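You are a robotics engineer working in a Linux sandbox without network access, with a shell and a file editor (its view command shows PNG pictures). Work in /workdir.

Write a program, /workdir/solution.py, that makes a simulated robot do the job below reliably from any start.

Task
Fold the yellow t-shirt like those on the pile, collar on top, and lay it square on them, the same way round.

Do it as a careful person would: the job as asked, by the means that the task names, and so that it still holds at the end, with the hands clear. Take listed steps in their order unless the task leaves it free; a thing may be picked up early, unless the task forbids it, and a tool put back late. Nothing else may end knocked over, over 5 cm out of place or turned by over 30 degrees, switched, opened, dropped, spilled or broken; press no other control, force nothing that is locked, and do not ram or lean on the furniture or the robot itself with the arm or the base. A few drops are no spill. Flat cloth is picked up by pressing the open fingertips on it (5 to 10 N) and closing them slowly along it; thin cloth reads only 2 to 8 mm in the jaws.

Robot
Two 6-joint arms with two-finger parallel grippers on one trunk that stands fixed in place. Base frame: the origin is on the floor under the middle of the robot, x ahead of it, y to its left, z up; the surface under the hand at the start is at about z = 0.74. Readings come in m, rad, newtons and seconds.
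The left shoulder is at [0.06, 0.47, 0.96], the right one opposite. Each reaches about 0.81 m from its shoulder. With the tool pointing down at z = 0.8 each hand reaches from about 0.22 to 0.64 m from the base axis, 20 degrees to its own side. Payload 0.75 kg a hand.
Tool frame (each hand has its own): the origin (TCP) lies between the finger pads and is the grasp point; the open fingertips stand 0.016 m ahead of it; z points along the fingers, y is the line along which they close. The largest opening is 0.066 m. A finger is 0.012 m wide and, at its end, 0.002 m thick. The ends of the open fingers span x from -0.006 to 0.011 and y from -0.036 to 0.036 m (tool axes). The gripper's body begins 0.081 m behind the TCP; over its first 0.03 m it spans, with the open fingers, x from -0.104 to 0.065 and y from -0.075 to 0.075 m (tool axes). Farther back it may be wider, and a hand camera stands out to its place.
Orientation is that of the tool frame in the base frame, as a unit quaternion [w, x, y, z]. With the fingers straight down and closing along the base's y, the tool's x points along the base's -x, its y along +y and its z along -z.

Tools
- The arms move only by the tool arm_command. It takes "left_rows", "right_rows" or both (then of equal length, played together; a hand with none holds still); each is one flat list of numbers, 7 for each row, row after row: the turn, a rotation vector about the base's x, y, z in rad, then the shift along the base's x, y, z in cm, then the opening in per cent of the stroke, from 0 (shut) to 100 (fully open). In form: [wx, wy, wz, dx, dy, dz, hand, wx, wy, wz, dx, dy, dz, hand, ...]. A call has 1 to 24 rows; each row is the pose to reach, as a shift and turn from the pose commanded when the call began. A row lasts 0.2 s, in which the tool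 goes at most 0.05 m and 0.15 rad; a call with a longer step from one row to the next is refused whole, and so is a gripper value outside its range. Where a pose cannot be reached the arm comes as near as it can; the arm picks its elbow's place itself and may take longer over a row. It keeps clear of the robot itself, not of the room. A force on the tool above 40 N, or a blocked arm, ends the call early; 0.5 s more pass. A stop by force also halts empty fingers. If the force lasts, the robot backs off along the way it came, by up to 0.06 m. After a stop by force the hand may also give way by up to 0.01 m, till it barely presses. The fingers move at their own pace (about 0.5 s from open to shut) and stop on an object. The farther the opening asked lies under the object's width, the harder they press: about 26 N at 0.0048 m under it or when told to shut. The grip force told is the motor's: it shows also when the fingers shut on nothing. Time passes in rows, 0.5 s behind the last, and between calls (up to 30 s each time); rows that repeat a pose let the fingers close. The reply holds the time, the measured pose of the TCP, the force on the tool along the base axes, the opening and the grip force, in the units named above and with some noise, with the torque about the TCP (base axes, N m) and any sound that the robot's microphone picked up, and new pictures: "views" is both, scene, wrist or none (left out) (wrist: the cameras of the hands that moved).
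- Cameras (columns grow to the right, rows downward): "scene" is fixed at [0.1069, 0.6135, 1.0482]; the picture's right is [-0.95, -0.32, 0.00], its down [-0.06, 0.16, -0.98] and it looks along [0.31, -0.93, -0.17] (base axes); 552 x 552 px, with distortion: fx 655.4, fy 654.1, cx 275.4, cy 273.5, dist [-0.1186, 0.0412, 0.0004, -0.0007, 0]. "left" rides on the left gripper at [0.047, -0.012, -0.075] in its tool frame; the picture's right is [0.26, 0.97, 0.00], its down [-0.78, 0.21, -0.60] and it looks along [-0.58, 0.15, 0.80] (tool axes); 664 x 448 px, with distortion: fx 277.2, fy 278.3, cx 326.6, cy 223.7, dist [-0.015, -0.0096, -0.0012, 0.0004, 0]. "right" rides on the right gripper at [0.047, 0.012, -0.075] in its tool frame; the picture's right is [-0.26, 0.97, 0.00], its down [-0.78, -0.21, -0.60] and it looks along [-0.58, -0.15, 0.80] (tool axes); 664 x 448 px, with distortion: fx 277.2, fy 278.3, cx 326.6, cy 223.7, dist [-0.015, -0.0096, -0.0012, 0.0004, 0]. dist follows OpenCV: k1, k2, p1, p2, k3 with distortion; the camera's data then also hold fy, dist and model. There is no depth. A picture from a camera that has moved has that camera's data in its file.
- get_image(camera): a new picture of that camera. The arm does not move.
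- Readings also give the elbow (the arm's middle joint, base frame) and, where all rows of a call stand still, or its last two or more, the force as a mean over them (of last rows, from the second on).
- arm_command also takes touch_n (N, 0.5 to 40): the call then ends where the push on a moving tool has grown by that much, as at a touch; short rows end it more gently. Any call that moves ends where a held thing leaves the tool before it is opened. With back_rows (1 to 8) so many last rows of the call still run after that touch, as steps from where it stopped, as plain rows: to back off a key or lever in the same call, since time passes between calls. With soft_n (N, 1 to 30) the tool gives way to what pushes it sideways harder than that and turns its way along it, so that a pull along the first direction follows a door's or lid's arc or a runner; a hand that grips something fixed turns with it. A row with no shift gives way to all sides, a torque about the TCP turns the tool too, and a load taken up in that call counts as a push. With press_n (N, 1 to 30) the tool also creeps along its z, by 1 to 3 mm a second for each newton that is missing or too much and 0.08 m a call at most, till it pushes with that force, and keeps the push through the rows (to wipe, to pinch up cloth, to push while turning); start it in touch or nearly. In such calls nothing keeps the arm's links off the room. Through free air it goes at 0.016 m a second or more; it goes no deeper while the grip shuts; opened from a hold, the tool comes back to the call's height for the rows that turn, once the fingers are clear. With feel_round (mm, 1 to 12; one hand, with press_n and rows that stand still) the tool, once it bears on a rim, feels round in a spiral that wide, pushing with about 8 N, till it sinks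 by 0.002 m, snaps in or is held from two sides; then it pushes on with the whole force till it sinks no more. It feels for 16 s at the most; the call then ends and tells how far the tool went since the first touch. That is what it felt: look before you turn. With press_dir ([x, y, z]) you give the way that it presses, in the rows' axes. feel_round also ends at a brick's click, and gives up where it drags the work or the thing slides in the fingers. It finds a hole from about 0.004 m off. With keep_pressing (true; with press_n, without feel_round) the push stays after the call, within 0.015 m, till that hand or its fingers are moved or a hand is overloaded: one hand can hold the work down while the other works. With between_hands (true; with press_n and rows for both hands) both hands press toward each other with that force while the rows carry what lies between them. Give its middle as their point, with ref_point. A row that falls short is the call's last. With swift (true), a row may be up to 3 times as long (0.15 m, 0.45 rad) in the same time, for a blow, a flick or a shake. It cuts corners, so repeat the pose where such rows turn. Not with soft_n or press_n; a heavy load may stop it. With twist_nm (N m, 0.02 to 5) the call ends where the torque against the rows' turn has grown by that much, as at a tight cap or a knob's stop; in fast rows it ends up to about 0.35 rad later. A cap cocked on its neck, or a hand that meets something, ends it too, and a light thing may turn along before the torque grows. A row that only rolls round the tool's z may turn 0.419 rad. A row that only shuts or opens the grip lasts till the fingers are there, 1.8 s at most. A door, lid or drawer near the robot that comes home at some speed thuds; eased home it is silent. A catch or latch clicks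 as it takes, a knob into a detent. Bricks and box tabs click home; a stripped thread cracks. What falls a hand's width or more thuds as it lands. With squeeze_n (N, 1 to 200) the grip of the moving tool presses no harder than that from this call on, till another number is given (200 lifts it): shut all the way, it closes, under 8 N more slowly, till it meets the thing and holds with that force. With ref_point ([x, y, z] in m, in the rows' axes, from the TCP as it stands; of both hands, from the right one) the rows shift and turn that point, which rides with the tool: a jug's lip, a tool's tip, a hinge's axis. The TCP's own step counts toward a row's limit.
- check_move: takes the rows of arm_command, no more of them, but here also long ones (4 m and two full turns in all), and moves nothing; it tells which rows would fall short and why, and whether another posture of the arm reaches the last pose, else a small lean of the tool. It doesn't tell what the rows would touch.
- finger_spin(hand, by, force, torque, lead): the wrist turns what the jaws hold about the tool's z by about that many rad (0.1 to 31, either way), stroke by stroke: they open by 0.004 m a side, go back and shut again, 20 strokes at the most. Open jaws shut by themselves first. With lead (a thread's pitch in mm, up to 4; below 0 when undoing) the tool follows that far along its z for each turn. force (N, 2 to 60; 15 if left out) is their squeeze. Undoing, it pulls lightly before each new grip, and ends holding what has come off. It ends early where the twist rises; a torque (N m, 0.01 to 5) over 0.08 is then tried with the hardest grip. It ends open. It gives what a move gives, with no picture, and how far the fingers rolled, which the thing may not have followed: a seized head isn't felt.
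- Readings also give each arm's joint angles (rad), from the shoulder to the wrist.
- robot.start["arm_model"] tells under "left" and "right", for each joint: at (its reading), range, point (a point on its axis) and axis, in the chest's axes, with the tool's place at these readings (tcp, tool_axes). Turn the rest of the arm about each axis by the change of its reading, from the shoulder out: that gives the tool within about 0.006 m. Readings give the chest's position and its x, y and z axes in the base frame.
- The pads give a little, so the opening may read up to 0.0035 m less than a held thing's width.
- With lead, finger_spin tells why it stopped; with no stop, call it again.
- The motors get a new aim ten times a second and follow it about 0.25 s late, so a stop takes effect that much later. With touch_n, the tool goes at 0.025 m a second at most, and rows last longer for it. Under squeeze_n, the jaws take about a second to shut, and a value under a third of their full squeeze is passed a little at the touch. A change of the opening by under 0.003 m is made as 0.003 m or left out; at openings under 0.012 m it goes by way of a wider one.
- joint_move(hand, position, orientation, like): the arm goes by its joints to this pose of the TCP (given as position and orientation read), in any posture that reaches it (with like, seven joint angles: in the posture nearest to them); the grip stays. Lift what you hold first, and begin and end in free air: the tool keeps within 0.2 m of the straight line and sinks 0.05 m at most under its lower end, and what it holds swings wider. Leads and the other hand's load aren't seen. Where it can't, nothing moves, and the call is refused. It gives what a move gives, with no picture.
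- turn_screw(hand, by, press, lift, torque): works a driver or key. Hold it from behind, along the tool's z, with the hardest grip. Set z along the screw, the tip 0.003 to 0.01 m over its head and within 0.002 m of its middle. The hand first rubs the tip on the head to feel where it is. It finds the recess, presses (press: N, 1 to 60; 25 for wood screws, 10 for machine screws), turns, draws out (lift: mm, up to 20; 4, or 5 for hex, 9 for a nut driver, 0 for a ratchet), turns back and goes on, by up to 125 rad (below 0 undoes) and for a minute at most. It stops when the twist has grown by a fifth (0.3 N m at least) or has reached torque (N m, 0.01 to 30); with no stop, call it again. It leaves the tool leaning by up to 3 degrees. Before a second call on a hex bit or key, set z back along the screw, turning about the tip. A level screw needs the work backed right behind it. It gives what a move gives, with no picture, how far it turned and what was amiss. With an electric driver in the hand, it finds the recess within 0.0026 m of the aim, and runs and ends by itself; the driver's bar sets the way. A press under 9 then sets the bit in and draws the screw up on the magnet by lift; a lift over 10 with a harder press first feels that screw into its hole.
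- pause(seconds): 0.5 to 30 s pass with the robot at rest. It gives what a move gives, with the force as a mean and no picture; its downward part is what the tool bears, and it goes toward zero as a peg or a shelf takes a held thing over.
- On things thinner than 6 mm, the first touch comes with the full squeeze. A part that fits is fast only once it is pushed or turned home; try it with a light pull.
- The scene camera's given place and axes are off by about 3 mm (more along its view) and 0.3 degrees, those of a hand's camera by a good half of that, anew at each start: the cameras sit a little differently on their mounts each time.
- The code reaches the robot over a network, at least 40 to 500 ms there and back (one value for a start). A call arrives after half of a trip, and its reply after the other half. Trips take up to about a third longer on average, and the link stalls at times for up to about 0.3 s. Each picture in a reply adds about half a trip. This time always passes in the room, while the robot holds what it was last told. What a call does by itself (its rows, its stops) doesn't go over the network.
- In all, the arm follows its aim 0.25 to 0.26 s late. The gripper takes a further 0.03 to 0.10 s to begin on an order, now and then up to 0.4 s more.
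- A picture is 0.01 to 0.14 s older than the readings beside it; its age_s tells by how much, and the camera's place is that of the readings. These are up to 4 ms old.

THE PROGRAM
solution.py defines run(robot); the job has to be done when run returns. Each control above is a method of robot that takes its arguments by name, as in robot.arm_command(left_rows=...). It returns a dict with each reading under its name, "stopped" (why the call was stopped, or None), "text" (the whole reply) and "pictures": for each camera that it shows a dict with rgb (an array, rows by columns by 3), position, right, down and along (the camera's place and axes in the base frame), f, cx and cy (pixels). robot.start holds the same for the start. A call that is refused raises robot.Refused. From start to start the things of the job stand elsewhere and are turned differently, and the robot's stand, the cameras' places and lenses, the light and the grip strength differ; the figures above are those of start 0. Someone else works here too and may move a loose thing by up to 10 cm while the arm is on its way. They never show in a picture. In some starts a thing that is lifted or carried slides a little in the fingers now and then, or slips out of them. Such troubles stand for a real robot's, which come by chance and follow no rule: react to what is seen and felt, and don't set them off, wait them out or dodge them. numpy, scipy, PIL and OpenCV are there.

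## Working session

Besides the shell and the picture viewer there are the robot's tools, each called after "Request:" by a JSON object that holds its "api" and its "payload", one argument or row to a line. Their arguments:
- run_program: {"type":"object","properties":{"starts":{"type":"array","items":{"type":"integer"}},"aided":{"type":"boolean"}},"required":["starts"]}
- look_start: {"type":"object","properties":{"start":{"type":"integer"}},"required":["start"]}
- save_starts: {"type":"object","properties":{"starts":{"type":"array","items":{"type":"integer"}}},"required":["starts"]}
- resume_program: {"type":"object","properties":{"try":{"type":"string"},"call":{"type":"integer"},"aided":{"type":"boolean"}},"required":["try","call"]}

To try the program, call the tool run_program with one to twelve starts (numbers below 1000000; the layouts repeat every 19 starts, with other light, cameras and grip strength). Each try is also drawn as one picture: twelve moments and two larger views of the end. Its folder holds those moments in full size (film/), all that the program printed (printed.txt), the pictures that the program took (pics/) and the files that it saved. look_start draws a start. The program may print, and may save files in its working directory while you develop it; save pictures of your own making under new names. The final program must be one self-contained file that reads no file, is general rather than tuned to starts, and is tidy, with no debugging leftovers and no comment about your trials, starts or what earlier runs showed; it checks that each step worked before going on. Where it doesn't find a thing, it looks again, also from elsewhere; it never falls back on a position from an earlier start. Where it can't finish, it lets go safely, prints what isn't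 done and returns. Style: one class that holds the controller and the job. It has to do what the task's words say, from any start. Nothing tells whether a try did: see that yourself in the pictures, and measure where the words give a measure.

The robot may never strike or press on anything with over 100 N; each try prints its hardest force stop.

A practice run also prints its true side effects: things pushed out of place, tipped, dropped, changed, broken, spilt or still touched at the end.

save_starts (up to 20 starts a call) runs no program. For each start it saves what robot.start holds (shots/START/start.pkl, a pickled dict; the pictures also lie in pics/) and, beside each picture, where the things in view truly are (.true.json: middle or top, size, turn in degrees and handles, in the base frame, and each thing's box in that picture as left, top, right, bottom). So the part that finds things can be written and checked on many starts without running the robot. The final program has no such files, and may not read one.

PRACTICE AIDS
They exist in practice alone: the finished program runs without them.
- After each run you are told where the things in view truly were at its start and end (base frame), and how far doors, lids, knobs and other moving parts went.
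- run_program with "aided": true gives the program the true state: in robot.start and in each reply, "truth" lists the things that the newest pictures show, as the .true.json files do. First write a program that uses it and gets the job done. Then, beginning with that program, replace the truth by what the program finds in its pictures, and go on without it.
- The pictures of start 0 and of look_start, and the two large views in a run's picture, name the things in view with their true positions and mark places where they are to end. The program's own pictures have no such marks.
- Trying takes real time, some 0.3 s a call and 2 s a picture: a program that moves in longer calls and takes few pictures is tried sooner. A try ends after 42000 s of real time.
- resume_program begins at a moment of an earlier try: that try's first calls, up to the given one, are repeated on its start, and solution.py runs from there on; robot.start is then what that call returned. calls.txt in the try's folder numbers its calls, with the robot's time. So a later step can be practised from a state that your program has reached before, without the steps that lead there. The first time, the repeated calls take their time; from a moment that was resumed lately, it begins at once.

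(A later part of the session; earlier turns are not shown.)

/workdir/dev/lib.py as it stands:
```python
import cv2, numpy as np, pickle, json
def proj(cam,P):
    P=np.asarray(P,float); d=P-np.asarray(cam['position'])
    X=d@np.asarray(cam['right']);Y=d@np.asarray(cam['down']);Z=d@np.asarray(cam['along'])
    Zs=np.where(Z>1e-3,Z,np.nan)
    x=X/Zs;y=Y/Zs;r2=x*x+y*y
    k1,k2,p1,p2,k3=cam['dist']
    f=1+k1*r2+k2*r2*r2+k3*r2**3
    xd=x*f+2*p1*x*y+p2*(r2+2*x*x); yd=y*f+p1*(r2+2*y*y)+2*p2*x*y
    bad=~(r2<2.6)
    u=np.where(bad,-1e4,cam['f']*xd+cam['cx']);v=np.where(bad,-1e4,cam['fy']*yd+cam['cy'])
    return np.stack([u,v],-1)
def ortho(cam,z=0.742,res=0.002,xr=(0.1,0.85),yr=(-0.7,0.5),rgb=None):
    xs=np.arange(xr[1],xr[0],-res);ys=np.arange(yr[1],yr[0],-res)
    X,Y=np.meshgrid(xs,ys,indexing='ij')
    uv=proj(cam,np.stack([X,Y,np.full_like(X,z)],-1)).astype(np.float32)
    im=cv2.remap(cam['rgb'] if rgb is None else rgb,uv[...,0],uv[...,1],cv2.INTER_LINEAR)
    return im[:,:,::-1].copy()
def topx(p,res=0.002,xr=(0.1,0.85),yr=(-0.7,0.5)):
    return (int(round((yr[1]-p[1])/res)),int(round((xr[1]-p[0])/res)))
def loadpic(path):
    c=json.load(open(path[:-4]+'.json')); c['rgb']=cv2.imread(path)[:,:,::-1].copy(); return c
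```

```bash
cd /workdir && cat dev/wrap.py dev/build.sh dev/cal_view.py dev/base.py dev/mock.sh; cat dev/mock2.py
```

```text
# ---------------------------------------------------------------- development wrapper
import pickle, traceback, time
KEYS={0: (0.107, 0.614), 1: (0.326, 0.615), 2: (-0.348, 0.745), 3: (-0.11, -0.5), 4: (0.443, 0.549), 5: (0.638, 0.561), 6: (0.454, 0.603), 7: (0.632, 0.513), 8: (-0.036, 0.477), 9: (0.522, 0.59), 10: (-0.146, 0.452), 11: (-0.134, -0.488), 12: (0.57, 0.553), 13: (0.16, 0.6), 14: (0.444, 0.567), 15: (0.404, 0.638), 16: (0.534, 0.583), 17: (-0.15, -0.505), 18: (-0.066, 0.49)}
class Dev(ShirtFolder):
    def __init__(s, robot):
        super().__init__(robot); s.log=[('start',robot.start,{})]; s.tr=open('trace.txt','w'); s.nt=open('notes.txt','w'); s.count={}; s.t0=time.time()
        p=robot.start['pictures']['scene']['position'][:2]
        s.key=min(KEYS,key=lambda k:np.linalg.norm(np.array(KEYS[k])-p))
        s.P={**s.P,**OVER.get('all',{}),**OVER.get(s.key,{})}
    def state(s):
        return dict(errors=dict(s.errors),table=s.table,frame=s.frame,shape=s.shape,aim=dict(s.aim),sent=dict(s.sent),pile=None if s.pile is None else {k:v for k,v in vars(s.pile).items() if k!='area'})
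    def send(s, batch, options):
        try: return super().send(batch, options)
        finally:
            r=s.reading; t=f"t={r['time']} real={time.time()-s.t0:.0f} rows={len(next(iter(batch.values())))} {options} stop={r.get('stopped')}"
            for h in batch:
                p,R=s.true_pose(h); t+=f"\n   {h[0]} tip={(p+s.TIP*R[:,2]-s.table*UP).round(3)} aim-p={((s.aim[h][0]-p)*1000).round(0)} dR={np.degrees(turn_between(R,s.aim[h][1])).round(0)} F={r[h+'_contact_force']} w={r[h+'_grip_width']}"
            odd=[l for l in r.get('text','').split('\n') if not l.startswith(('left_','right_','chest','time','left joints','right joints'))]
            s.tr.write(t+(f"\n   TEXT {odd}" if odd else '')+'\n'); s.tr.flush()
            rep=dict(r)
            if 'views' not in options: rep['pictures']={}
            rep.pop('arm_model',None); s.log.append(('call',rep,s.state()))
    def note(s, tag, *what, pic=True):
        s.count[tag]=s.count.get(tag,0)+1; tag+=str(s.count[tag]) if s.count[tag]>1 or tag in('pinch','down','up') else ''
        fmt=lambda w: w if isinstance(w,str) else str(np.round(np.array(w,float),4 if tag.startswith(('pinch','down','carr','lay')) else 3).tolist()).replace(' ','')
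        line=f"{tag} t={s.reading['time']:.0f} "+' '.join(map(fmt,what)); s.nt.write(line+'\n'); s.nt.flush(); s.tr.write('== '+line+'\n')
        rep=dict(s.reading); rep.pop('arm_model',None); last=[x[1]['pictures'] for x in s.log if x[1].get('pictures') and x[0]=='call'][-1:]
        rep['pictures']=dict(last[0]) if last else {}
        if pic: rep['pictures'].update(s.robot.get_image(camera='scene')['pictures'])
        s.log.append((tag,rep,s.state()))
def run(robot):
    d=Dev(robot)
    try: d.run()
    except Trouble as e: d.nt.write(f'TROUBLE {e}\n')
    except Exception: print(traceback.format_exc()[-200:]); d.nt.write(traceback.format_exc())
    finally: pickle.dump(d.log,open('log.pkl','wb')); d.nt.close(); d.tr.close()
#!/bin/bash
# usage: build.sh "python dict of overrides"
cd /workdir; cat dev/core.py dev/wrap.py > solution.py; echo "OVER=${1:-{\}}" >> solution.py; python3 -m py_compile solution.py && echo built
"""calibrated top views: cal_view.py runglob H tag:cam:x0,x1,y0,y1[:height] ... [/n]"""
import sys,pickle,glob,re; sys.path.insert(0,'/workdir/dev')
from core import *
from lib import proj
class R: pass
def restore(L,i):
    r=R(); r.start=L[0][1]; f=ShirtFolder(r); tag,rep,st=L[i]; f.reading.update(rep)
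    for k in('errors','table','frame','shape'):
        if k in st: setattr(f,k,st[k])
    return f
def runs(g): return sorted([r for x in g.split(',') for r in glob.glob('/workdir/runs/'+x)],key=lambda s:(s[:17],int(re.findall(r'start(\d+)',s)[0])))
def picture(L,i,cam):
    """the newest picture of cam at or before entry i, with the entry that took it"""
    for j in range(i,-1,-1):
        if cam in (L[j][1].get('pictures') or {}) and (cam=='scene' or L[j][0] in('call','start')): return j
if __name__=='__main__':
    H=int(sys.argv[2]); specs=[a for a in sys.argv[3:] if not a.startswith('/')]; per=int(([a[1:] for a in sys.argv[3:] if a.startswith('/')] or [1])[0]); rows=[]
    for r in runs(sys.argv[1]):
        L=pickle.load(open(r+'/log.pkl','rb')); row=[]
        for sp in specs:
            a=sp.split(':'); idx=[i for i,x in enumerate(L) if x[0]==a[0]]; cam=a[1]; box=a[2] if len(a)>2 else ''
            if box=='pile': p=L[idx[-1] if idx else -1][2]['pile']['frame']; box=f"{p[0]-.17},{p[0]+.17},{p[1]-.15},{p[1]+.15}"
            if box and box[0]!='p': x0,x1,y0,y1=map(float,box.split(',')); W=int(H*(y1-y0)/(x1-x0))
            elif box: l,t,rr,b=map(int,box[1:].split(',')); W=int(H*(rr-l)/(b-t))
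            else: W=H if cam=='scene' else int(H*1.48)
            im=np.zeros((H,W,3),np.uint8)
            if idx:
                j=picture(L,idx[-1],cam); c=dict(L[j][1]['pictures'][cam]); im=c['rgb']
                if box and box[0]!='p':
                    f=restore(L,j); f.errors=L[idx[-1]][2]['errors']
                    if cam!='scene': pos,ax=f.camera(f.take(cam)); c.update(position=pos,right=ax[0],down=ax[1],along=ax[2])
                    X,Y=np.meshgrid(np.linspace(x1,x0,2*H),np.linspace(y1,y0,2*W),indexing='ij')
                    uv=proj(c,np.stack([X,Y,np.full_like(X,.74+(float(a[3]) if len(a)>3 else .008))],-1)).astype(np.float32); im=cv2.remap(im,uv[...,0],uv[...,1],cv2.INTER_CUBIC)
                elif box: im=im[t:b,l:rr]
                elif cam!='scene': im=im[::-1,::-1]
                im=cv2.resize(np.ascontiguousarray(im[...,::-1]),(W,H),interpolation=cv2.INTER_AREA if im.shape[0]>H else cv2.INTER_CUBIC)
                im=np.clip(im*min(2.2,235/max(np.percentile(im[...,2],97),1)),0,255).astype(np.uint8)
            cv2.putText(im,r.split('start')[1]+' '+a[0],(3,12),0,0.42,(255,255,255),1); row.append(im)
        rows.append(np.hstack(row))
    while len(rows)%per: rows.append(np.zeros_like(rows[0]))
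    cv2.imwrite('/workdir/dev/s.png',np.vstack([np.hstack(rows[i:i+per]) for i in range(0,len(rows),per)]))
import numpy as np, cv2, pickle, time
from scipy.spatial.transform import Rotation as Rot
DOWN=np.diag([-1.,1,-1])
def ori(yaw=0,lean=0,leandir=0):
    a=np.radians(leandir); ax=np.array([np.sin(a),-np.cos(a),0])
    return Rot.from_rotvec(ax*np.radians(lean)).as_matrix()@Rot.from_euler('z',yaw,degrees=True).as_matrix()@DOWN
def qmat(q): return Rot.from_quat([q[1],q[2],q[3],q[0]]).as_matrix()
def rv(R): return Rot.from_matrix(R).as_rotvec()
class Bot:
    def __init__(s,robot):
        s.r=robot; s.last=robot.start; s.cmd={}; s.grip={}; s.n=0; s.log=[]; s.t0=time.time(); s.f=open('trace.txt','w')
        for h in ('left','right'):
            s.cmd[h]=s.pose(h); s.grip[h]=100 if s.last[h+'_grip_width']>0.02 else 0
    def pose(s,h): return np.array(s.last[h+'_position']),qmat(s.last[h+'_orientation'])
    def note(s,tag,rep,hs=('left','right')):
        s.last={**s.last,**rep}
        s.log.append((tag,{k:v for k,v in rep.items()},{h:s.cmd[h] for h in s.cmd}))
        t=f"[{tag}] t={rep.get('time')} real={time.time()-s.t0:.0f} stop={rep.get('stopped')}"
        for h in hs:
            p,R=s.pose(h)
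            t+=f"\n    {h[0]} p={p.round(4)} cmd-p={((s.cmd[h][0]-p)*1000).round(1)} dR={np.degrees(rv(s.cmd[h][1]@R.T)).round(1)} F={s.last[h+'_contact_force']} w={s.last[h+'_grip_width']} g={s.last[h+'_grip_force']}"
        s.f.write(t+'\n'); s.f.flush()
    def save(s): pickle.dump(s.log,open('log.pkl','wb'))
    def go(s,tag='',v=0.04,w=0.13,minrows=1,hold=0,views=None,**kw):
        paths={h:kw.pop(h) for h in ('left','right') if h in kw}
        paths={h:(p if isinstance(p,list) else [p]) for h,p in paths.items()}
        K=len(next(iter(paths.values())))
        cur={h:(*s.cmd[h],s.grip[h]) for h in paths}; seq={h:[] for h in paths}
        for k in range(K):
            tgt={}; n=minrows
            for h in paths:
                p,R,g=paths[h][k]
                tgt[h]=(cur[h][0] if p is None else np.array(p,float),cur[h][1] if R is None else R,cur[h][2] if g is None else g)
                n=max(n,int(np.ceil(np.linalg.norm(tgt[h][0]-cur[h][0])/v)),int(np.ceil(np.linalg.norm(rv(tgt[h][1]@cur[h][1].T))/w)))
            for h in paths:
                a,b=cur[h],tgt[h]; d=rv(b[1]@a[1].T)
                for i in range(1,n+1):
                    u=i/n; seq[h].append((a[0]+u*(b[0]-a[0]),Rot.from_rotvec(u*d).as_matrix()@a[1],a[2]+u*(b[2]-a[2])))
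                cur[h]=b
        for h in seq: seq[h]+= [seq[h][-1]]*hold
        N=len(next(iter(seq.values())))
        for i in range(0,N,24):
            args={}
            for h in seq:
                p0,R0=s.cmd[h]; rows=[]
                for p,R,g in seq[h][i:i+24]: rows+=[*rv(R@R0.T),*((p-p0)*100),min(100,max(0,g))]
                args[h+'_rows']=[float(x) for x in rows]
            if views and i+24>=N: args['views']=views
            rep=s.r.arm_command(**args,**kw)
            for h in seq:
                p,R,g=seq[h][i:i+24][-1]; s.cmd[h]=(p,R); s.grip[h]=g
            s.note(tag,rep,list(seq))
            odd=[l for l in rep['text'].split('\n') if not l.startswith(('left_','right_','chest','time','left joints','right joints'))]
            if odd: s.f.write('    TEXT: '+str(odd)+'\n'); print(tag,str(odd)[:150])
            if rep.get('stopped') or 'out of reach' in rep['text']:
                for h in seq: s.cmd[h]=s.pose(h)
                break
        return rep
    def pic(s,*cams):
        for c in cams:
            rep=s.r.get_image(camera=c); s.log.append(('pic_'+c,rep,dict(s.cmd)))
KEYS={0: (0.107, 0.614), 1: (0.326, 0.615), 2: (-0.348, 0.745), 3: (-0.11, -0.5), 4: (0.443, 0.549), 5: (0.638, 0.561), 6: (0.454, 0.603), 7: (0.632, 0.513), 8: (-0.036, 0.477), 9: (0.522, 0.59), 10: (-0.146, 0.452), 11: (-0.134, -0.488), 12: (0.57, 0.553), 13: (0.16, 0.6), 14: (0.444, 0.567), 15: (0.404, 0.638), 16: (0.534, 0.583), 17: (-0.15, -0.505), 18: (-0.066, 0.49)}

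def which(robot):
    p=robot.get_image(camera='scene')['pictures']['scene']['position'][:2] if 'scene' not in robot.start.get('pictures',{}) else robot.start['pictures']['scene']['position'][:2]
    return min(KEYS,key=lambda k:np.linalg.norm(np.array(KEYS[k])-p))
SH={'left':np.array([.06,.47,.96]),'right':np.array([.06,-.47,.96])}
SG={'left':1,'right':-1}
Y0=-.0223
def reach(h,p,yaw,minlean=0,rmax=.575):
    d=np.array(p)-SH[h]; az=np.degrees(np.arctan2(d[1],d[0]))
    for lean in np.arange(minlean,60,1.):
        R=ori(yaw,lean,az)
        if np.linalg.norm(d-.2*R[:,2])<rmax: break
    return R
def view(h):
    s=SG[h]; return ((.30,.16*s,1.12),ori(-50*s,-8,-50*s),100)
def pinch(b,spec,press=7,rows=8):
    """spec: hand -> (shift xy while closing)"""
    b.go('press',**{h:(None,None,None) for h in spec},minrows=7,press_n=press,press_dir=[0,0,-1])
    b.go('pinch',**{h:(b.cmd[h][0]+np.r_[spec[h],0],None,0) for h in spec},minrows=rows,hold=2,press_n=press,press_dir=[0,0,-1],views='both')
    for h in spec:
        p=b.cmd[h][0].copy(); p[2]=b.pose(h)[0][2]-.006; b.cmd[h]=(p,b.cmd[h][1])
PILES={0: (0.365, -0.436, 1.0), 1: (0.428, -0.442, 25.0), 2: (0.326, -0.366, 5.0), 3: (0.39, -0.423, -9.0), 4: (0.354, -0.459, 3.0), 5: (0.359, -0.391, -11.0), 6: (0.411, -0.396, 3.0), 7: (0.338, -0.36, 0.0), 8: (0.345, -0.434, -23.0), 9: (0.42, -0.429, 12.0), 10: (0.378, -0.439, 23.0), 11: (0.36, -0.429, -6.0), 12: (0.408, -0.432, -3.0), 13: (0.34, -0.441, 24.0), 14: (0.382, -0.425, 17.0), 15: (0.374, -0.437, -2.0), 16: (0.402, -0.404, -3.0), 17: (0.417, -0.408, -6.0), 18: (0.396, -0.398, -1.0)}

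def rot(v): return Rot.from_rotvec(v).as_matrix()
def dirn(yaw): a=np.radians(yaw); return np.array([-np.sin(a),np.cos(a)])
def vpose(x,g=100): return (np.array(x[:3]),rot([x[4],x[5],0])@ori(x[3]),g)
VIEW={('left','shirt'):[.259,.238,1.2,-9.8,-.541,.471],('left','strip'):[.325,.048,1.067,7.7,-.399,.536],('left','packet'):[.302,-.049,1.096,67,-.889,.169],
('right','shirt'):[.267,-.3,1.151,11.2,.604,.499],('right','strip'):[.375,-.094,1.029,6.2,.309,.502],('right','packet'):[.302,.007,1.088,-67.6,.9,.168]}
def level(h,p,yaw,lean0=0,rmax=.58):
    """lean about the closing axis, the least that reaches"""
    d=np.array(p)-SH[h]
    for k in range(0,60):
        for lean in (lean0+k,lean0-k):
            R=ori(yaw,lean,yaw)
            if np.linalg.norm(d-.2*R[:,2])<rmax: return R
    raise ValueError('unreachable')
def within(h,p,R0,rmax=.58):
    dd=np.array(p)-SH[h]; az=np.degrees(np.arctan2(dd[1],dd[0]))
    for lean in range(70):
        R=ori(0,lean,az)@DOWN@R0
        if np.linalg.norm(dd-.2*R[:,2])<rmax: return R
    raise ValueError('unreachable')
def arcp(p0,p1,top,end,n=6,z0=.760):
    return [np.r_[p0+(p1-p0)*u,z0+top*np.sin(np.pi*u)+end*u] for u in np.linspace(0,1,n+1)[1:]]
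def grab2(b,tag,G,zs=.771,zh=.81,press=7):
    """G: hand -> (anchor xy: where the resting finger stands, unit vector to the other finger, R, opening %)"""
    mid={h:g[0]+g[1]*g[3]*.00033 for h,g in G.items()}
    b.go(tag+'over',**{h:[(np.r_[mid[h],zh],g[2],g[3]),(np.r_[mid[h],zs],None,None)] for h,g in G.items()})
    b.go(tag+'press',**{h:(None,None,None) for h in G},minrows=6,press_n=press,press_dir=[0,0,-1])
    b.go(tag+'pinch',**{h:(np.r_[g[0],b.cmd[h][0][2]],None,0) for h,g in G.items()},minrows=7,hold=1,press_n=press,press_dir=[0,0,-1],views='wrist')
    for h in G:
        p=b.cmd[h][0].copy(); p[2]=b.pose(h)[0][2]-.005; b.cmd[h]=(p,b.cmd[h][1])
VIEW['right','pile']=[.36,-.357,1.23,-68.9,.899,.134]
def grab3(b,tag,G,deeper,**kw):
    for k in range(3):
        grab2(b,tag,G,**kw)
        w={h:b.last[h+'_grip_width'] for h in G}; b.w=getattr(b,'w','')+f" {tag}:"+'/'.join(f"{x*1000:.1f}" for x in w.values())
        G={h:(g[0]+deeper[h],*g[1:]) for h,g in G.items() if w[h]<.0008}
        if not G: return
        b.go('redo',**{h:(b.cmd[h][0]+[0,0,.03],None,g[3]) for h,g in G.items()},minrows=3)
def look(b,tag,h='left',what='strip'):
    f='right' if h=='left' else 'left'
    b.go(tag,**{h:vpose(VIEW[h,what]),f:((.33,.25*SG[f],1.05),ori(-30*SG[f]),100)},v=.048,w=.145,hold=1,views='both')
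def slide(b,tag,P,d,zs=.772):
    b.go(tag,**{h:[(np.r_[p,.83],R,0),(np.r_[p,zs],None,0)] for h,p in P.items() for R in [within(h,np.r_[p+np.maximum(d,0),.76],ori(0))]})
    b.go(tag,**{h:(None,None,None) for h in P},minrows=4,press_n=4,press_dir=[0,0,-1])
    b.go(tag,**{h:(b.cmd[h][0]+np.r_[d,0],None,None) for h in P},minrows=5,hold=1,press_n=4,press_dir=[0,0,-1])
    for h in P:
        p=b.cmd[h][0].copy(); p[2]=b.pose(h)[0][2]-.005; b.cmd[h]=(p,b.cmd[h][1])
    b.go(tag,**{h:[(b.cmd[h][0]+[0,0,.03],None,None),(b.cmd[h][0]+[-.03,.03*SG[h],.09],None,50)] for h in P})
def proj(cam,P):
    P=np.asarray(P,float); d=P-np.asarray(cam['position'])
    X=d@np.asarray(cam['right']);Y=d@np.asarray(cam['down']);Z=d@np.asarray(cam['along'])
    Zs=np.where(Z>1e-3,Z,np.nan); x=X/Zs;y=Y/Zs;r2=x*x+y*y; k1,k2,p1,p2,k3=cam['dist']; f=1+k1*r2+k2*r2*r2+k3*r2**3
    xd=x*f+2*p1*x*y+p2*(r2+2*x*x); yd=y*f+p1*(r2+2*y*y)+2*p2*x*y; bad=~(r2<2.6)
    return np.stack([np.where(bad,-1e4,cam['f']*xd+cam['cx']),np.where(bad,-1e4,cam['fy']*yd+cam['cy'])],-1)
def cloth_xy(cam,z):
    X,Y=np.meshgrid(np.arange(.18,.75,.002),np.arange(-.2,.2,.002),indexing='ij')
    uv=proj(cam,np.stack([X,Y,np.full_like(X,z)],-1)).astype(np.float32)
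    f=cv2.remap(cv2.GaussianBlur(cam['rgb'],(0,0),1),uv[...,0],uv[...,1],cv2.INTER_LINEAR).astype(float)
    m=((f[...,1]-f[...,2])/(f[...,1]+f[...,2]+10)>.2)&(f[...,1]>45); m=cv2.morphologyEx(m.astype(np.uint8),cv2.MORPH_OPEN,np.ones((3,3)))>0
    return X[m],Y[m]
def near_end(b,z,dz=0):
    cam=b.r.get_image(camera='scene')['pictures']['scene']; X,Y=cloth_xy(cam,z); x0=np.percentile(X,.3); k=(X>x0+.01)&(X<x0+.04)
    return x0,(np.percentile(Y[k],99)+np.percentile(Y[k],1))/2,np.percentile(Y[k],99)-np.percentile(Y[k],1)
#!/bin/bash
cd /workdir; export OMP_NUM_THREADS=1; n=$(( ($#+1)/2 )); F="^pinch\|^down\|^lay\|^side\|^crease\|^slid\|^end\|^carried\|^packet\|^pile\|^up\|^cal\|^hung\|^check\|^hem"
python3 dev/mock2.py "${@:1:$n}" 2>&1 | grep -v "$F" > /tmp/a.txt & python3 dev/mock2.py "${@:$((n+1))}" 2>&1 | grep -v "$F" > /tmp/b.txt; wait; cat /tmp/a.txt /tmp/b.txt | cut -c1-170 | head -${MAXL:-40}
"""Kinematic dry run of dev/core.py with a flat synthetic world."""
import sys,pickle,numpy as np,cv2,time
sys.path.insert(0,'/workdir/dev')
from kin import ik,fk,Rot
import core
from core import *
exec(open('/workdir/dev/base.py').read().split('PILES=')[1].split('\n')[0].join(['PILES=','']))
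SHAPE=pickle.load(open('/tmp/cal_5.pkl','rb'))[3]
class Mock:
    class Refused(Exception): pass
    def __init__(s,k):
        s.start=pickle.load(open(f'/workdir/shots/{k}/start.pkl','rb')); s.t=0; s.k=k; s.n=0
        s.st={h:[np.array(s.start[h+'_position']),Rot.from_quat(np.roll(s.start[h+'_orientation'],-1)).as_matrix(),np.array(s.start[h+'_joint angles']),.066] for h in HANDS}
        s.mount={}
        for h in HANDS:
            c=s.start['pictures'][h]; p,R=s.st[h][:2]; s.mount[h]=(R.T@(c['position']-p),np.array([c[a] for a in('right','down','along')])@R)
        s.poly=to_table(np.array([.196,-.0223,0]),ShirtFolder.outline(SHAPE)); s.pile=np.array(PILES[k],float); s.top=.775
        s.start['pictures'].update({h:s.render(h) for h in HANDS}); s.minq=9
    def render(s,h):
        c=dict(s.start['pictures'][h]); p,R=s.st[h][:2]; pos=p+R@s.mount[h][0]; ax=s.mount[h][1]@R.T
        c.update(position=pos,right=ax[0],down=ax[1],along=ax[2],dist=np.zeros(5)); im=np.full((448*2,664*2,3),110,np.uint8)
        K=np.array([[2*c['f'],0,2*c['cx']+.5],[0,2*c['fy'],2*c['cy']+.5],[0,0,1]])
        def draw(poly,z,col):
            q=np.vstack([np.linspace(a,b,40) for a,b in zip(poly,np.roll(poly,-1,0))]); q=(np.c_[q,np.full(len(q),z)]-pos)@ax.T; q=q[q[:,2]>.02]
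            if len(q)>2: u=q@K.T; cv2.fillPoly(im,[np.clip(u[:,:2]/u[:,2:]*8,-1e6,1e6).astype(np.int32)],col,shift=3)
        if s.poly is not None: draw(s.poly,.742,(200,150,40))
        o=np.array([[-.112,.09],[.095,.09],[.115,.05],[.108,0],[.115,-.05],[.095,-.09],[-.112,-.09]])
        draw(to_table(s.pile,o),s.top-.008,(200,150,40)); draw(to_table(s.pile,[[-.112,.04],[-.02,.04],[-.02,-.04],[-.112,-.04]]),s.top,(60,45,40))
        c['rgb']=cv2.resize(im,(664,448),interpolation=cv2.INTER_AREA); return c
    def arm_command(s,views=None,press_n=None,**kw):
        s.n+=1; moved=[]
        for h in HANDS:
            rows=kw.get(h+'_rows')
            if rows is None: continue
            moved.append(h); rows=np.array(rows).reshape(-1,7); assert len(rows)<=24; p0,R0,q,w=s.st[h]; pp,RR=p0,R0; n=len(rows)
            for i,r in enumerate(rows):
                p=p0+r[3:6]/100; R=Rot.from_rotvec(r[:3]).as_matrix()@R0
                assert np.linalg.norm(p-pp)<=.0501 and Rot.from_matrix(R@RR.T).magnitude()<=.1501
                pp,RR=p,R; q1,e=ik(h,p,R,q)
                if e>1e-3 or abs(q1-q).max()>.45: print('  call',s.n,h,'row',i,'err %.3f'%e,'jump %.2f'%abs(q1-q).max(),p.round(3),q1.round(2))
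                q=q1
            if press_n: p=p.copy(); p[2]=min(p[2],.758); q,e=ik(h,p,R,q)
            s.st[h]=[p,R,q,max(r[6]*.00066,.002)]
        s.t+=n*.2+.5
        out=dict(s.start); out.update(time=s.t,text='time',stopped=None,pictures={h:s.render(h) for h in moved} if views else {})
        for h in s.st:
            out[h+'_position']=s.st[h][0].tolist(); out[h+'_orientation']=np.roll(Rot.from_matrix(s.st[h][1]).as_quat(),1).tolist(); out[h+'_joint angles']=s.st[h][2].tolist(); out[h+'_grip_width']=s.st[h][3]
        return out
    def get_image(s,camera):
        out={k:v for k,v in s.start.items() if k=='time'}; out.update(time=s.t,pictures={camera:s.render(camera)}); return out
class D(ShirtFolder):
    stage=0
    def note(s,tag,*w,**k): print(tag,'t=%.0f'%s.robot.t,'call',s.robot.n,*[x if isinstance(x,str) else np.round(np.array(x,float),3).tolist() for x in w])
    def cloth_map(s,views,h):
        if s.stage==3 and s.reading['left_grip_width']<.01 and not hasattr(s,'shift'):
            s.shift=.16 if s.P['hem_lift']>.2 else .07; s.robot.poly=s.robot.poly-[s.shift,0]; s.reading['pictures']={h:s.robot.render(h) for h in HANDS}; views=[s.take(h) for h in HANDS]
        return super().cloth_map(views,h)
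    def let_go(s,*a,**k):
        s.stage+=1; W=np.array([s.P['place'],0,0]); r=s.robot; o=s.outline(SHAPE)
        if s.stage==1: r.poly=to_table(W,o)
        if s.stage==2: r.poly=to_table(W,np.c_[o[:,0],np.maximum(o[:,1],-.092)])
        if s.stage==3: r.poly=to_table(W,np.c_[o[:,0],np.clip(o[:,1],-.092,.092)])
        if s.stage==4: r.poly=to_table(W,np.c_[np.maximum(o[:,0],.235)-s.shift,np.clip(o[:,1],-.092,.092)])
        if s.stage==5: r.poly=None; r.top+=.02
        return super().let_go(*a,**k)
if __name__=='__main__':
    cv2.setNumThreads(1)
    for k in sys.argv[1:]:
        m=Mock(int(k)); t=time.process_time(); d=D(m); ns={}; exec(open('/workdir/solution.py').read().split('\n')[-2],ns); d.P={**d.P,**ns['OVER'].get('all',{}),**ns['OVER'].get(int(k),{})}; d.run(); print('start',k,'time %.1f cpu %.0f'%(m.t,time.process_time()-t))
```

```bash
cd /workdir && sed -n 312,576p dev/core.py
```

```text
        return cloth & seen, seen

    def patches(self, cloth):
        """The outlines of the larger pieces in a map, in m, the largest first."""
        cloth = cv2.morphologyEx(cloth.astype(np.uint8), cv2.MORPH_OPEN, np.ones((9, 9), np.uint8))
        outlines = cv2.findContours(cloth, cv2.RETR_EXTERNAL, cv2.CHAIN_APPROX_NONE)[0]
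        return [outline[:, 0, ::-1] * self.CELL + self.MAP_CORNER
                for outline in sorted(outlines, key=cv2.contourArea, reverse=True)
                if cv2.contourArea(outline) * self.CELL ** 2 > 0.008]

    def filled(self, outline):
        area = np.zeros(self.MAP_SHAPE, np.uint8)
        cv2.fillPoly(area, [np.round((outline - self.MAP_CORNER) / self.CELL).astype(np.int32)[:, ::-1]], 1)
        return area > 0

    def edge_rays(self, view):
        """Rays, in the camera's axes, to points on the rim of the yellow and to points just outside them."""
        outlines = cv2.findContours((view.yellow > 0.5).astype(np.uint8), cv2.RETR_EXTERNAL, cv2.CHAIN_APPROX_NONE)[0]
        pixels = np.vstack([np.zeros((0, 2), int)] + [o[::6, 0] for o in outlines if cv2.contourArea(o) > 600])
        pixels = pixels[view.free[pixels[:, 1], pixels[:, 0]] > 0]
        at = (pixels[:, 1], pixels[:, 0])
        inward = np.c_[np.gradient(view.yellow, axis=1)[at], np.gradient(view.yellow, axis=0)[at]]
        steepness = np.linalg.norm(inward, axis=1, keepdims=True) + 1e-6
        pixels = pixels + inward / steepness * np.clip((0.5 - view.yellow[at][:, None]) / steepness, -1, 1)
        return [np.c_[some, np.ones(len(some))] @ np.linalg.inv(view.lens).T
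                for some in (pixels, pixels - inward / steepness)]

    @staticmethod
    def outline(shape):
        return np.vstack([shape, shape[::-1] * [1, -1]])

    def off_outline(self, camera, rays, table, frame, shape):
        """How far, in pixels, each ray meets the table from the shirt's outline, and where in its frame."""
        position, axes = camera
        rays = rays @ axes
        slope = np.maximum(-rays[:, 2], 0.05)
        depth = (position[2] - table) / slope
        points = to_frame(frame, position[:2] + depth[:, None] * rays[:, :2])
        corners = self.outline(shape)
        edges = np.roll(corners, -1, 0) - corners
        offsets = points[:, None] - corners
        offsets -= np.clip((offsets * edges).sum(2) / (edges ** 2).sum(1), 0, 1)[..., None] * edges
        nearest = (offsets ** 2).sum(2).argmin(1)
        offsets, edges = offsets[np.arange(len(points)), nearest], edges[nearest]
        outside = np.sign(edges[:, 0] * offsets[:, 1] - edges[:, 1] * offsets[:, 0])
        return outside * np.linalg.norm(offsets, axis=1) / depth * 277 * slope / np.linalg.norm(rays, axis=1), points

    @staticmethod
    def robust_fit(misses, usable, prior, size, scales):
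        """Gauss-Newton on unknowns of about unit size; misses well beyond the shrinking scale have no pull."""
        values = np.zeros(size)
        for scale in scales:
            now = misses(values)
            weights = np.r_[usable(values) / (1 + (now / scale) ** 2) / max(scale / 2, 1.5), np.ones(len(prior(values)))]
            now = np.r_[now, prior(values)]
            slopes = np.array([np.r_[misses(values + step), prior(values + step)] - now
                               for step in 1e-4 * np.eye(size)]).T / 1e-4
            values = values - np.linalg.lstsq(slopes * weights[:, None], now * weights, rcond=None)[0]
        return values

    def rough_frame(self, views, shape=None):
        """Lays a T-shirt over the largest yellow piece. Gives its frame, its shape and how well it covers."""
        pieces = self.patches(self.cloth_map(views, 0.002)[0])
        if not pieces:
            return None, shape, 0.0
        cloth = self.filled(pieces[0])
        middle = np.argwhere(cloth).mean(0) * self.CELL + self.MAP_CORNER
        if shape is None:
            unit = cv2.contourArea(self.outline(self.T_SHIRT).astype(np.float32))
            shape = self.T_SHIRT * np.sqrt(cloth.sum() / unit) * self.CELL
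        moments = cv2.moments(self.outline(shape).astype(np.float32))
        frames = [np.r_[middle - heading(angle) * moments["m10"] / moments["m00"], angle] for angle in range(-180, 180, 6)]
        covers = [(area & cloth).sum() / (area | cloth).sum()
                  for area in (self.filled(to_table(frame, self.outline(shape))) for frame in frames)]
        return frames[int(np.argmax(covers))], shape, max(covers)

    def calibrate(self, views, frame, shape):
        """Finds the arms' errors, the table's height and the shirt's outline on which all the views agree."""
        rays = [self.edge_rays(view) for view in views]
        arm = [0.04, 0.02, 0.02, 0.08, 0.04, 0.05] + [0.006] * 3 + [0.002] * 3
        spread = np.r_[arm, arm, 0.004, 0.1, 0.1, 20, 0.3, 0, np.full(13, 0.01), np.full(3 * len(views), 0.004)]
        guess = np.r_[np.zeros(24), self.table, frame, 1, np.zeros(14 + 3 * len(views))]
        working = [(hand, self.inverse(hand, np.array([x, y * SIDE[hand], 0.85]), down(0), self.arms[hand].at))
                   for hand in HANDS for x, y in ((0.3, 0.05), (0.5, 0.2), (0.3, 0.35))]

        def unpack(values):
            values = guess + values * spread
            return (dict(zip(HANDS, values[:24].reshape(2, 12))), values[24], values[25:28],
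                    shape * values[28] + values[29:43].reshape(-1, 2), values[43:].reshape(-1, 3))

        def misses(values, outside=0):
            errors, *layout, play = unpack(values)
            cameras = [self.camera(view, errors[view.hand]) for view in views]
            return np.concatenate([self.off_outline((position, axes @ turn(slack)), some[outside], *layout)[0]
                                   for (position, axes), slack, some in zip(cameras, play, rays)])

        def usable(values):
            return misses(values, 1) - misses(values) > 0.4

        def prior(values):
            """The errors turn the tools by degrees, but shift them by millimetres only."""
            errors = unpack(values)[0]
            return np.r_[values, np.ravel([self.tool_error(hand, q, errors[hand])[0] for hand, q in working]) / 0.005]

        values = self.robust_fit(misses, usable, prior, len(guess), (30, 25, 20, 15, 10, 8, 6, 4, 3, 2, 2))
        self.errors, self.table, self.frame, self.shape, _ = unpack(values)
        off = np.abs(misses(values))[usable(values)]
        return np.sum(off < 2) / max(np.sum(off < 15), 1)

    def fit_frame(self, views, frame, side=0):
        """Fits the flat outline, or only one side of it, to the views. Gives the frame and the share that fits."""
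        sights = [(self.camera(view), self.edge_rays(view)) for view in views]
        spread = np.array([0.03, 0.03, 5])

        def found(values, outside=0):
            each = [self.off_outline(camera, rays[outside], self.table, frame + values * spread, self.shape)
                    for camera, rays in sights]
            return [np.concatenate(part) for part in zip(*each)]

        def usable(values):
            off, points = found(values)
            return (found(values, 1)[0] - off > 0.4) & (points[:, 1] * side >= -0.03)

        values = self.robust_fit(lambda v: found(v)[0], usable, lambda v: v, 3, (15, 10, 8, 6, 4, 3, 2, 2))
        off = np.abs(found(values)[0])[usable(values)]
        return frame + values * spread, np.sum(off < 2.5) / max(np.sum(off < 15), 30)

    def survey(self, height=0.004, printed=False):
        """Looks at the shirt from above and keeps the map of where it lies."""
        for offset in ((0, 0), (-0.04, -0.04), (-0.04, 0.04)):
            views = self.look("table", offset)
            pieces = [self.filled(hull(outline) if printed else outline)
                      for outline in self.patches(self.cloth_map(views, height)[0])]
            shares = [(piece & self.cloth).sum() for piece in pieces]
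            if any(shares):
                self.cloth = pieces[int(np.argmax(shares))]
                return views
        raise Trouble("the shirt isn't to be seen on the table")

    def cloth_points(self):
        return to_frame(self.frame, np.argwhere(self.cloth) * self.CELL + self.MAP_CORNER)

    @staticmethod
    def span(points, axis, at):
        """The ends of a cut through the points where one coordinate has this value."""
        cut = points[np.abs(points[:, axis] - at) < 0.008, 1 - axis]
        if len(cut) < 50:
            raise Trouble("the shirt hasn't the shape that it should have by now")
        return np.percentile(cut, [0.2, 99.8])

    def fit_band(self):
        """Sets the frame to the near end and middle line of the folded shirt. Gives its length and widths."""
        for _ in range(2):
            points = self.cloth_points()
            near, far = np.percentile(points[:, 0], [0.2, 99.8])
            stations = np.linspace(near + 0.03, far - 0.05, 7)
            sides = np.array([self.span(points, 0, u) for u in stations])
            slope, offset = np.polyfit(stations, sides.mean(1), 1)
            start = np.median([self.span(points, 1, offset + slope * near + v)[0] for v in (-0.05, -0.025, 0, 0.025, 0.05)])
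            self.frame = np.r_[to_table(self.frame, [start, offset + slope * start]),
                               self.frame[2] + np.degrees(np.arctan(slope))]
        return far - start, sides[:, 1] - sides[:, 0]

    def still_there(self, view, height):
        """Whether the cloth round the fingers lies as the last survey saw it."""
        cloth, seen = self.cloth_map([view], height)
        near = np.zeros(self.MAP_SHAPE, np.uint8)
        cv2.circle(near, np.round((view.tcp[:2] - self.MAP_CORNER) / self.CELL).astype(int)[::-1].tolist(), 70, 1, -1)
        inside, outside = (cv2.distanceTransform(area.astype(np.uint8), cv2.DIST_L2, 3) * self.CELL > 0.015
                           for area in (self.cloth, ~self.cloth))
        wrong = ((cloth & outside) | (~cloth & inside)) & seen & (near > 0)
        return wrong.sum() * self.CELL ** 2 < 0.0006

    def pile_area(self, view, height):
        """Where the view shows a second piece of cloth, with any print on it, and whether it shows all of it."""
        cloth, seen = self.cloth_map([view], height)
        shirt = cv2.dilate(self.cloth.astype(np.uint8), np.ones((21, 21), np.uint8)) > 0
        for outline in self.patches(cloth & ~shirt):
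            area = self.filled(hull(outline))
            if 0.02 < area.sum() * self.CELL ** 2 < 0.1:
                return area, seen[cv2.dilate(area.astype(np.uint8), np.ones((9, 9), np.uint8)) > 0].all()
        return None, False

    def pile_height(self, views, area):
        """The height at which the views show the same pattern on the pile's top, and how alike they show it."""
        top = cv2.erode(area.astype(np.uint8), np.ones((31, 31), np.uint8)) > 0
        heights, likeness = np.arange(0.008, 0.12, 0.003), []
        for height in heights:
            common = top & np.all([self.from_above(view, view.free, height) > 0.99 for view in views], axis=0)
            greys = [cv2.GaussianBlur(self.from_above(view, view.grey, height), (0, 0), 2)[common] for view in views]
            likeness.append(np.corrcoef(greys)[0, 1] if common.sum() > top.sum() / 3 else 0)
        return heights[np.argmax(likeness)], max(likeness)

    def measure_pile(self, area, height):
        """The pile's frame (its middle, and the bearing of its collars) and size."""
        cells = np.argwhere(area) * self.CELL + self.MAP_CORNER
        middle, size, angle = cv2.minAreaRect(cells.astype(np.float32) * 1000)
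        frame = np.r_[np.array(middle) / 1000, angle + (90 if size[1] > size[0] else 0)]
        along = to_frame(frame, cells)[:, 0]
        if np.sum(along > along.max() - 0.012) > np.sum(along < along.min() + 0.012):
            frame[2] += 180
        frame[2] = (frame[2] + 180) % 360 - 180
        points = to_frame(frame, cells)
        stations = np.linspace(-0.3, 0.25, 6) * max(size) / 1000
        sides = np.array([self.span(points, 0, u) for u in stations])
        slope, offset = np.polyfit(stations, sides.mean(1), 1)
        ends = self.span(points, 1, offset)
        return SimpleNamespace(frame=np.r_[to_table(frame, [ends.mean(), offset]), frame[2] + np.degrees(np.arctan(slope))],
                               length=ends[1] - ends[0], width=np.median(sides[:, 1] - sides[:, 0]), height=height, area=area)

    def find_pile(self, views):
        area, whole = self.pile_area(views[1], 0.03)
        if area is None:
            return None
        height, likeness = self.pile_height(views, area)
        area, whole = self.pile_area(views[1], height - 0.008)
        pile = self.measure_pile(area, height)
        pile.whole, pile.likeness = whole, likeness
        return pile

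    # ------------------------------------------------------------------ handling cloth

    def press(self, paths, force, rows, hold=0):
        self.move(paths, rows=rows, hold=hold, press_n=force, press_dir=[0, 0, -1])

    def pinch(self, grips, thickness):
        """Pinches up the cloth's edge: one finger rests on the cloth and the other slides in from the table."""
        def half_gap(grip):
            """From the resting fingertip to the middle between the open ones."""
            axis = grip.rotation[:, 1]
            return axis * np.sign(axis[:2] @ grip.outward) * grip.opening / 200 * self.STROKE

        def over(grip, height):
            reach = half_gap(grip)
            return self.above(grip.anchor + reach[:2], height + abs(reach[2]), grip.rotation), grip.rotation, grip.opening

        self.move({hand: [over(grip, 0.06)] for hand, grip in grips.items()}, hold=1, views="wrist")
        if not all(self.still_there(self.take(hand), thickness / 2) for hand in grips):
            self.note("moved", pic=False)
        for _ in range(3):
            self.settle({hand: [over(grip, 0.013)] for hand, grip in grips.items()}, step=0.025)
            self.press({hand: [(None, None, None)] for hand in grips}, 7, rows=6)
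            self.press({hand: [(self.aim[hand][0] - half_gap(grip), None, 0)] for hand, grip in grips.items()}, 7, rows=7, hold=1)
            self.note("pinch", [self.reading[hand + "_grip_width"] for hand in grips])
            grips = {hand: grip for hand, grip in grips.items() if not self.holds(hand)}
            if not grips:
                return True
            for grip in grips.values():
                grip.anchor = grip.anchor + grip.deeper
            self.move({hand: [(self.aim[hand][0] + 0.02 * UP, None, grip.opening), over(grip, 0.045)]
                       for hand, grip in grips.items()}, rows=2)
        return False

    def note(self, *what):
        pass

    def holds(self, hand):
        return self.reading[hand + "_grip_width"] > 0.0008

    def arc(self, hand, start, end, top, last, turned, count):
        """Waypoints that carry a pinched edge over in a bow; turned gives the orientation along it."""
        return [self.pose(hand, start + part * (end - start), 0.002 + top * np.sin(np.pi * part) + last * part, turned(part), 0)
                for part in np.linspace(0, 1, count + 1)[1:]]

    def let_go(self, ways):
```

```bash
cd /workdir && for s in 0 1 4 5 6 7 9 12 13 14 15 16; do echo "== $s"; grep -v "^pinch\|^hung\|^lay1\|^end\|^down[12]\|^slid\|^crease" runs/013_start$s/notes.txt | cut -c1-130; done; OMP_NUM_THREADS=1 python3 dev/cal_view.py '013_*' 300 end:right:pile:.055 /6
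```

```text
== 0
cal t=11 [0.972,1.0,0.741,0.196,-0.023,-0.114] pile [0.364,-0.436,1.488,0.219,0.18,0.035]
side1 t=57 [0.266,-0.027,2.899,1.0] crease [0.075,0.076,0.081]
side2 t=82 [0.265,-0.012,1.558,0.425] widths [0.172,0.17,0.173,0.173,0.17,0.171,0.176]
hem t=99 [0.282,-0.016] [0.004,0.004]
down3 t=105 [0.0041,0.0037]
packet t=113 [0.346,-0.021,-0.395,0.206] widths [0.176,0.178,0.179,0.18,0.181,0.181,0.18]
pile t=118 [0.364,-0.436,1.724,0.219,0.18,0.035]
carried t=149 [0.0033]
lay2 t=158 [0.0033]
== 1
cal t=11 [0.866,1.0,0.743,0.193,-0.023,-0.104] pile [0.427,-0.445,25.505,0.221,0.181,0.035]
side1 t=57 [0.26,-0.013,-0.029,1.0] crease [0.076,0.077,0.079]
side2 t=80 [0.257,-0.004,0.648,0.429] widths [0.192,0.175,0.179,0.179,0.176,0.179,0.18]
hem t=97 [0.29,-0.012] [0.004,0.004]
down3 t=103 [0.0039,0.0042]
packet t=111 [0.342,-0.008,-0.686,0.22] widths [0.188,0.193,0.198,0.201,0.203,0.204,0.204]
pile t=115 [0.427,-0.445,25.494,0.221,0.181,0.035]
moved t=125 
carried t=145 [0.0031]
lay2 t=153 [0.0031]
== 4
cal t=11 [0.87,1.0,0.741,0.198,-0.018,-0.252] pile [0.355,-0.457,2.799,0.22,0.18,0.035]
side1 t=58 [0.259,-0.023,1.905,1.0] crease [0.073,0.077,0.079]
side2 t=81 [0.257,-0.013,2.39,0.426] widths [0.173,0.174,0.177,0.175,0.175,0.176,0.179]
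hem t=98 [0.295,-0.011] [0.003,0.004]
down3 t=104 [0.0032,0.0043]
packet t=111 [0.342,-0.026,5.234,0.212] widths [0.185,0.188,0.191,0.193,0.195,0.196,0.196]
pile t=116 [0.355,-0.458,2.956,0.22,0.18,0.035]
carried t=148 [0.0035]
lay2 t=156 [0.0035]
== 5
cal t=11 [0.862,1.0,0.741,0.199,-0.021,-0.052] pile [0.363,-0.392,-11.395,0.221,0.181,0.032]
side1 t=57 [0.262,-0.028,2.361,1.0] crease [0.069,0.076,0.079]
side2 t=82 [0.26,-0.01,1.329,0.426] widths [0.175,0.174,0.175,0.176,0.173,0.176,0.18]
hem t=100 [0.302,-0.005] [0.003,0.004]
down3 t=106 [0.0027,0.004]
packet t=114 [0.35,-0.017,2.484,0.208] widths [0.183,0.185,0.186,0.187,0.188,0.188,0.188]
pile t=119 [0.362,-0.392,-11.287,0.221,0.181,0.032]
carried t=151 [0.0063]
lay2 t=160 [0.0063]
== 6
cal t=11 [0.828,1.0,0.741,0.194,-0.022,-0.065] pile [0.409,-0.397,3.233,0.217,0.181,0.038]
side1 t=56 [0.269,-0.022,2.865,1.0] crease [0.09,0.083,0.081]
side2 t=79 [0.266,-0.021,5.208,0.427] widths [0.192,0.182,0.18,0.177,0.175,0.174,0.172]
hem t=97 [0.292,-0.001] [0.004,0.005]
down3 t=102 [0.0041,0.0049]
packet t=110 [0.348,-0.023,7.292,0.215] widths [0.179,0.184,0.189,0.193,0.196,0.198,0.2]
pile t=115 [0.409,-0.397,3.509,0.218,0.18,0.038]
carried t=145 [0.0078]
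lay2 t=153 [0.0078]
== 7
cal t=10 [0.927,1.0,0.741,0.193,-0.024,-0.161] pile [0.334,-0.363,0.067,0.221,0.181,0.035]
side1 t=48 [0.268,-0.022,2.523,1.0] crease [0.084,0.083,0.085]
side2 t=67 [0.264,-0.013,2.229,0.428] widths [0.179,0.176,0.173,0.174,0.174,0.175,0.181]
hem t=80 [0.309,-0.007] [0.002,0.004]
down3 t=84 [0.0018,0.0042]
packet t=91 [0.354,-0.02,2.584,0.209] widths [0.18,0.182,0.183,0.184,0.186,0.187,0.187]
pile t=94 [0.334,-0.363,-0.134,0.221,0.181,0.035]
carried t=118 [0.0038]
lay2 t=123 [0.0038]
== 9
cal t=10 [0.958,1.0,0.742,0.198,-0.022,0.102] pile [0.424,-0.43,12.423,0.219,0.18,0.035]
side1 t=49 [0.267,-0.018,1.37,1.0] crease [0.089,0.081,0.081]
side2 t=70 [0.263,-0.005,1.075,0.428] widths [0.185,0.18,0.176,0.176,0.174,0.176,0.177]
hem t=83 [0.29,0.001] [0.004,0.003]
down3 t=88 [0.004,0.0034]
packet t=95 [0.347,0.004,-1.301,0.212] widths [0.182,0.185,0.186,0.188,0.19,0.191,0.192]
pile t=98 [0.423,-0.429,12.444,0.219,0.18,0.035]
carried t=122 [0.0019]
lay2 t=129 [0.0019]
== 12
cal t=11 [0.894,1.0,0.741,0.195,-0.022,-0.246] pile [0.404,-0.434,-2.209,0.219,0.18,0.035]
side1 t=56 [0.269,-0.016,1.5,1.0] crease [0.091,0.084,0.083]
side2 t=80 [0.264,-0.012,2.494,0.427] widths [0.191,0.184,0.183,0.177,0.175,0.178,0.18]
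hem t=96 [0.354,0.002] [0.003,0.003]
down3 t=102 [0.0026,0.0031]
packet t=109 [0.415,-0.004,3.571,0.208] widths [0.184,0.188,0.191,0.193,0.194,0.195,0.196]
pile t=113 [0.404,-0.434,-2.13,0.22,0.18,0.035]
TROUBLE no grip
== 13
cal t=10 [0.93,1.0,0.741,0.196,-0.023,-0.028] pile [0.341,-0.445,24.766,0.224,0.183,0.032]
side1 t=53 [0.27,-0.025,3.207,1.0] crease [0.084,0.08,0.082]
side2 t=75 [0.264,-0.026,5.162,0.426] widths [0.172,0.175,0.176,0.176,0.175,0.175,0.178]
hem t=90 [0.287,-0.014] [0.004,0.003]
down3 t=95 [0.0041,0.0031]
packet t=102 [0.349,-0.031,4.471,0.214] widths [0.182,0.185,0.187,0.189,0.19,0.191,0.19]
pile t=106 [0.341,-0.445,24.601,0.223,0.182,0.035]
carried t=132 [0.0076]
lay2 t=139 [0.0077]
== 14
cal t=11 [0.758,1.0,0.74,0.199,-0.023,0.098] pile [0.386,-0.426,18.109,0.222,0.182,0.032]
side1 t=55 [0.262,-0.023,1.679,1.0] crease [0.074,0.078,0.078]
side2 t=78 [0.256,-0.019,3.11,0.427] widths [0.171,0.169,0.174,0.172,0.17,0.171,0.176]
hem t=94 [0.38,-0.005] [0.002,0.002]
down3 t=100 [0.0016,0.0016]
packet t=107 [0.414,-0.024,6.043,0.219] widths [0.18,0.183,0.183,0.184,0.184,0.184,0.182]
pile t=111 [0.386,-0.426,18.047,0.222,0.182,0.032]
TROUBLE no grip
== 15
cal t=10 [0.909,0.887,0.74,0.21,-0.028,1.691] pile [0.39,-0.444,-1.008,0.223,0.183,0.035]
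side1 t=49 [0.264,-0.023,1.734,1.0] crease [0.089,0.083,0.083]
side2 t=70 [0.26,-0.02,3.378,0.427] widths [0.172,0.174,0.173,0.178,0.175,0.176,0.177]
hem t=84 [0.298,-0.005] [0.004,0.003]
down3 t=89 [0.0042,0.0032]
packet t=96 [0.352,-0.015,4.848,0.214] widths [0.182,0.186,0.19,0.193,0.196,0.196,0.192]
pile t=99 [0.389,-0.444,-1.162,0.222,0.184,0.035]
carried t=125 [0.0078]
lay2 t=131 [0.008]
== 16
cal t=11 [0.948,1.0,0.742,0.197,-0.023,-0.498] pile [0.399,-0.409,-2.464,0.217,0.18,0.035]
side1 t=53 [0.267,-0.028,2.747,1.0] crease [0.083,0.081,0.082]
side2 t=76 [0.265,-0.022,3.742,0.422] widths [0.179,0.182,0.18,0.178,0.174,0.176,0.178]
hem t=91 [0.282,-0.002] [0.004,0.004]
down3 t=97 [0.0044,0.0039]
packet t=104 [0.349,-0.024,6.561,0.214] widths [0.185,0.19,0.194,0.197,0.198,0.197,0.194]
pile t=108 [0.4,-0.409,-2.672,0.216,0.18,0.035]
carried t=137 [0.0042]
lay2 t=144 [0.0039]
```

View /workdir/dev/s.png

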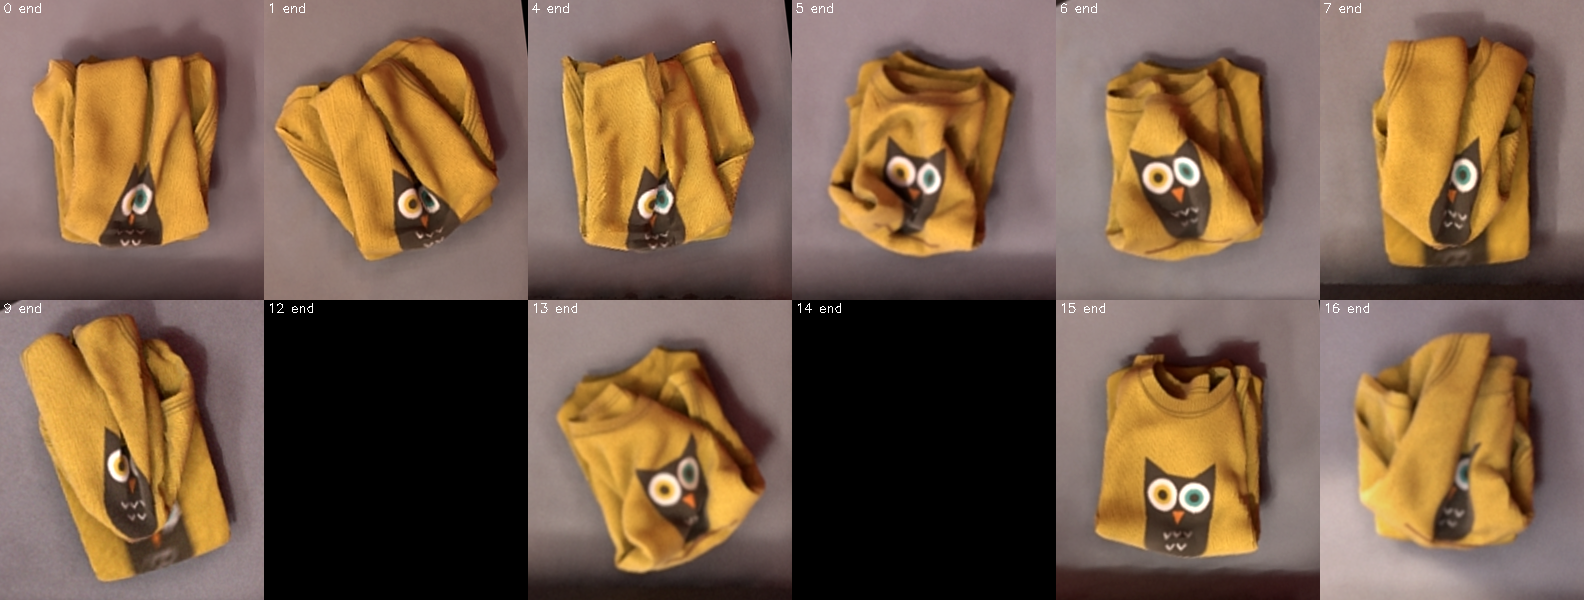

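```bash
cd /workdir && OMP_NUM_THREADS=1 python3 dev/cal_view.py '013_start15,013_start1,013_start5,013_start16' 230 hung0:left hung1:left hung2:left carried:left lay1:left
```

```text
(no output)
```

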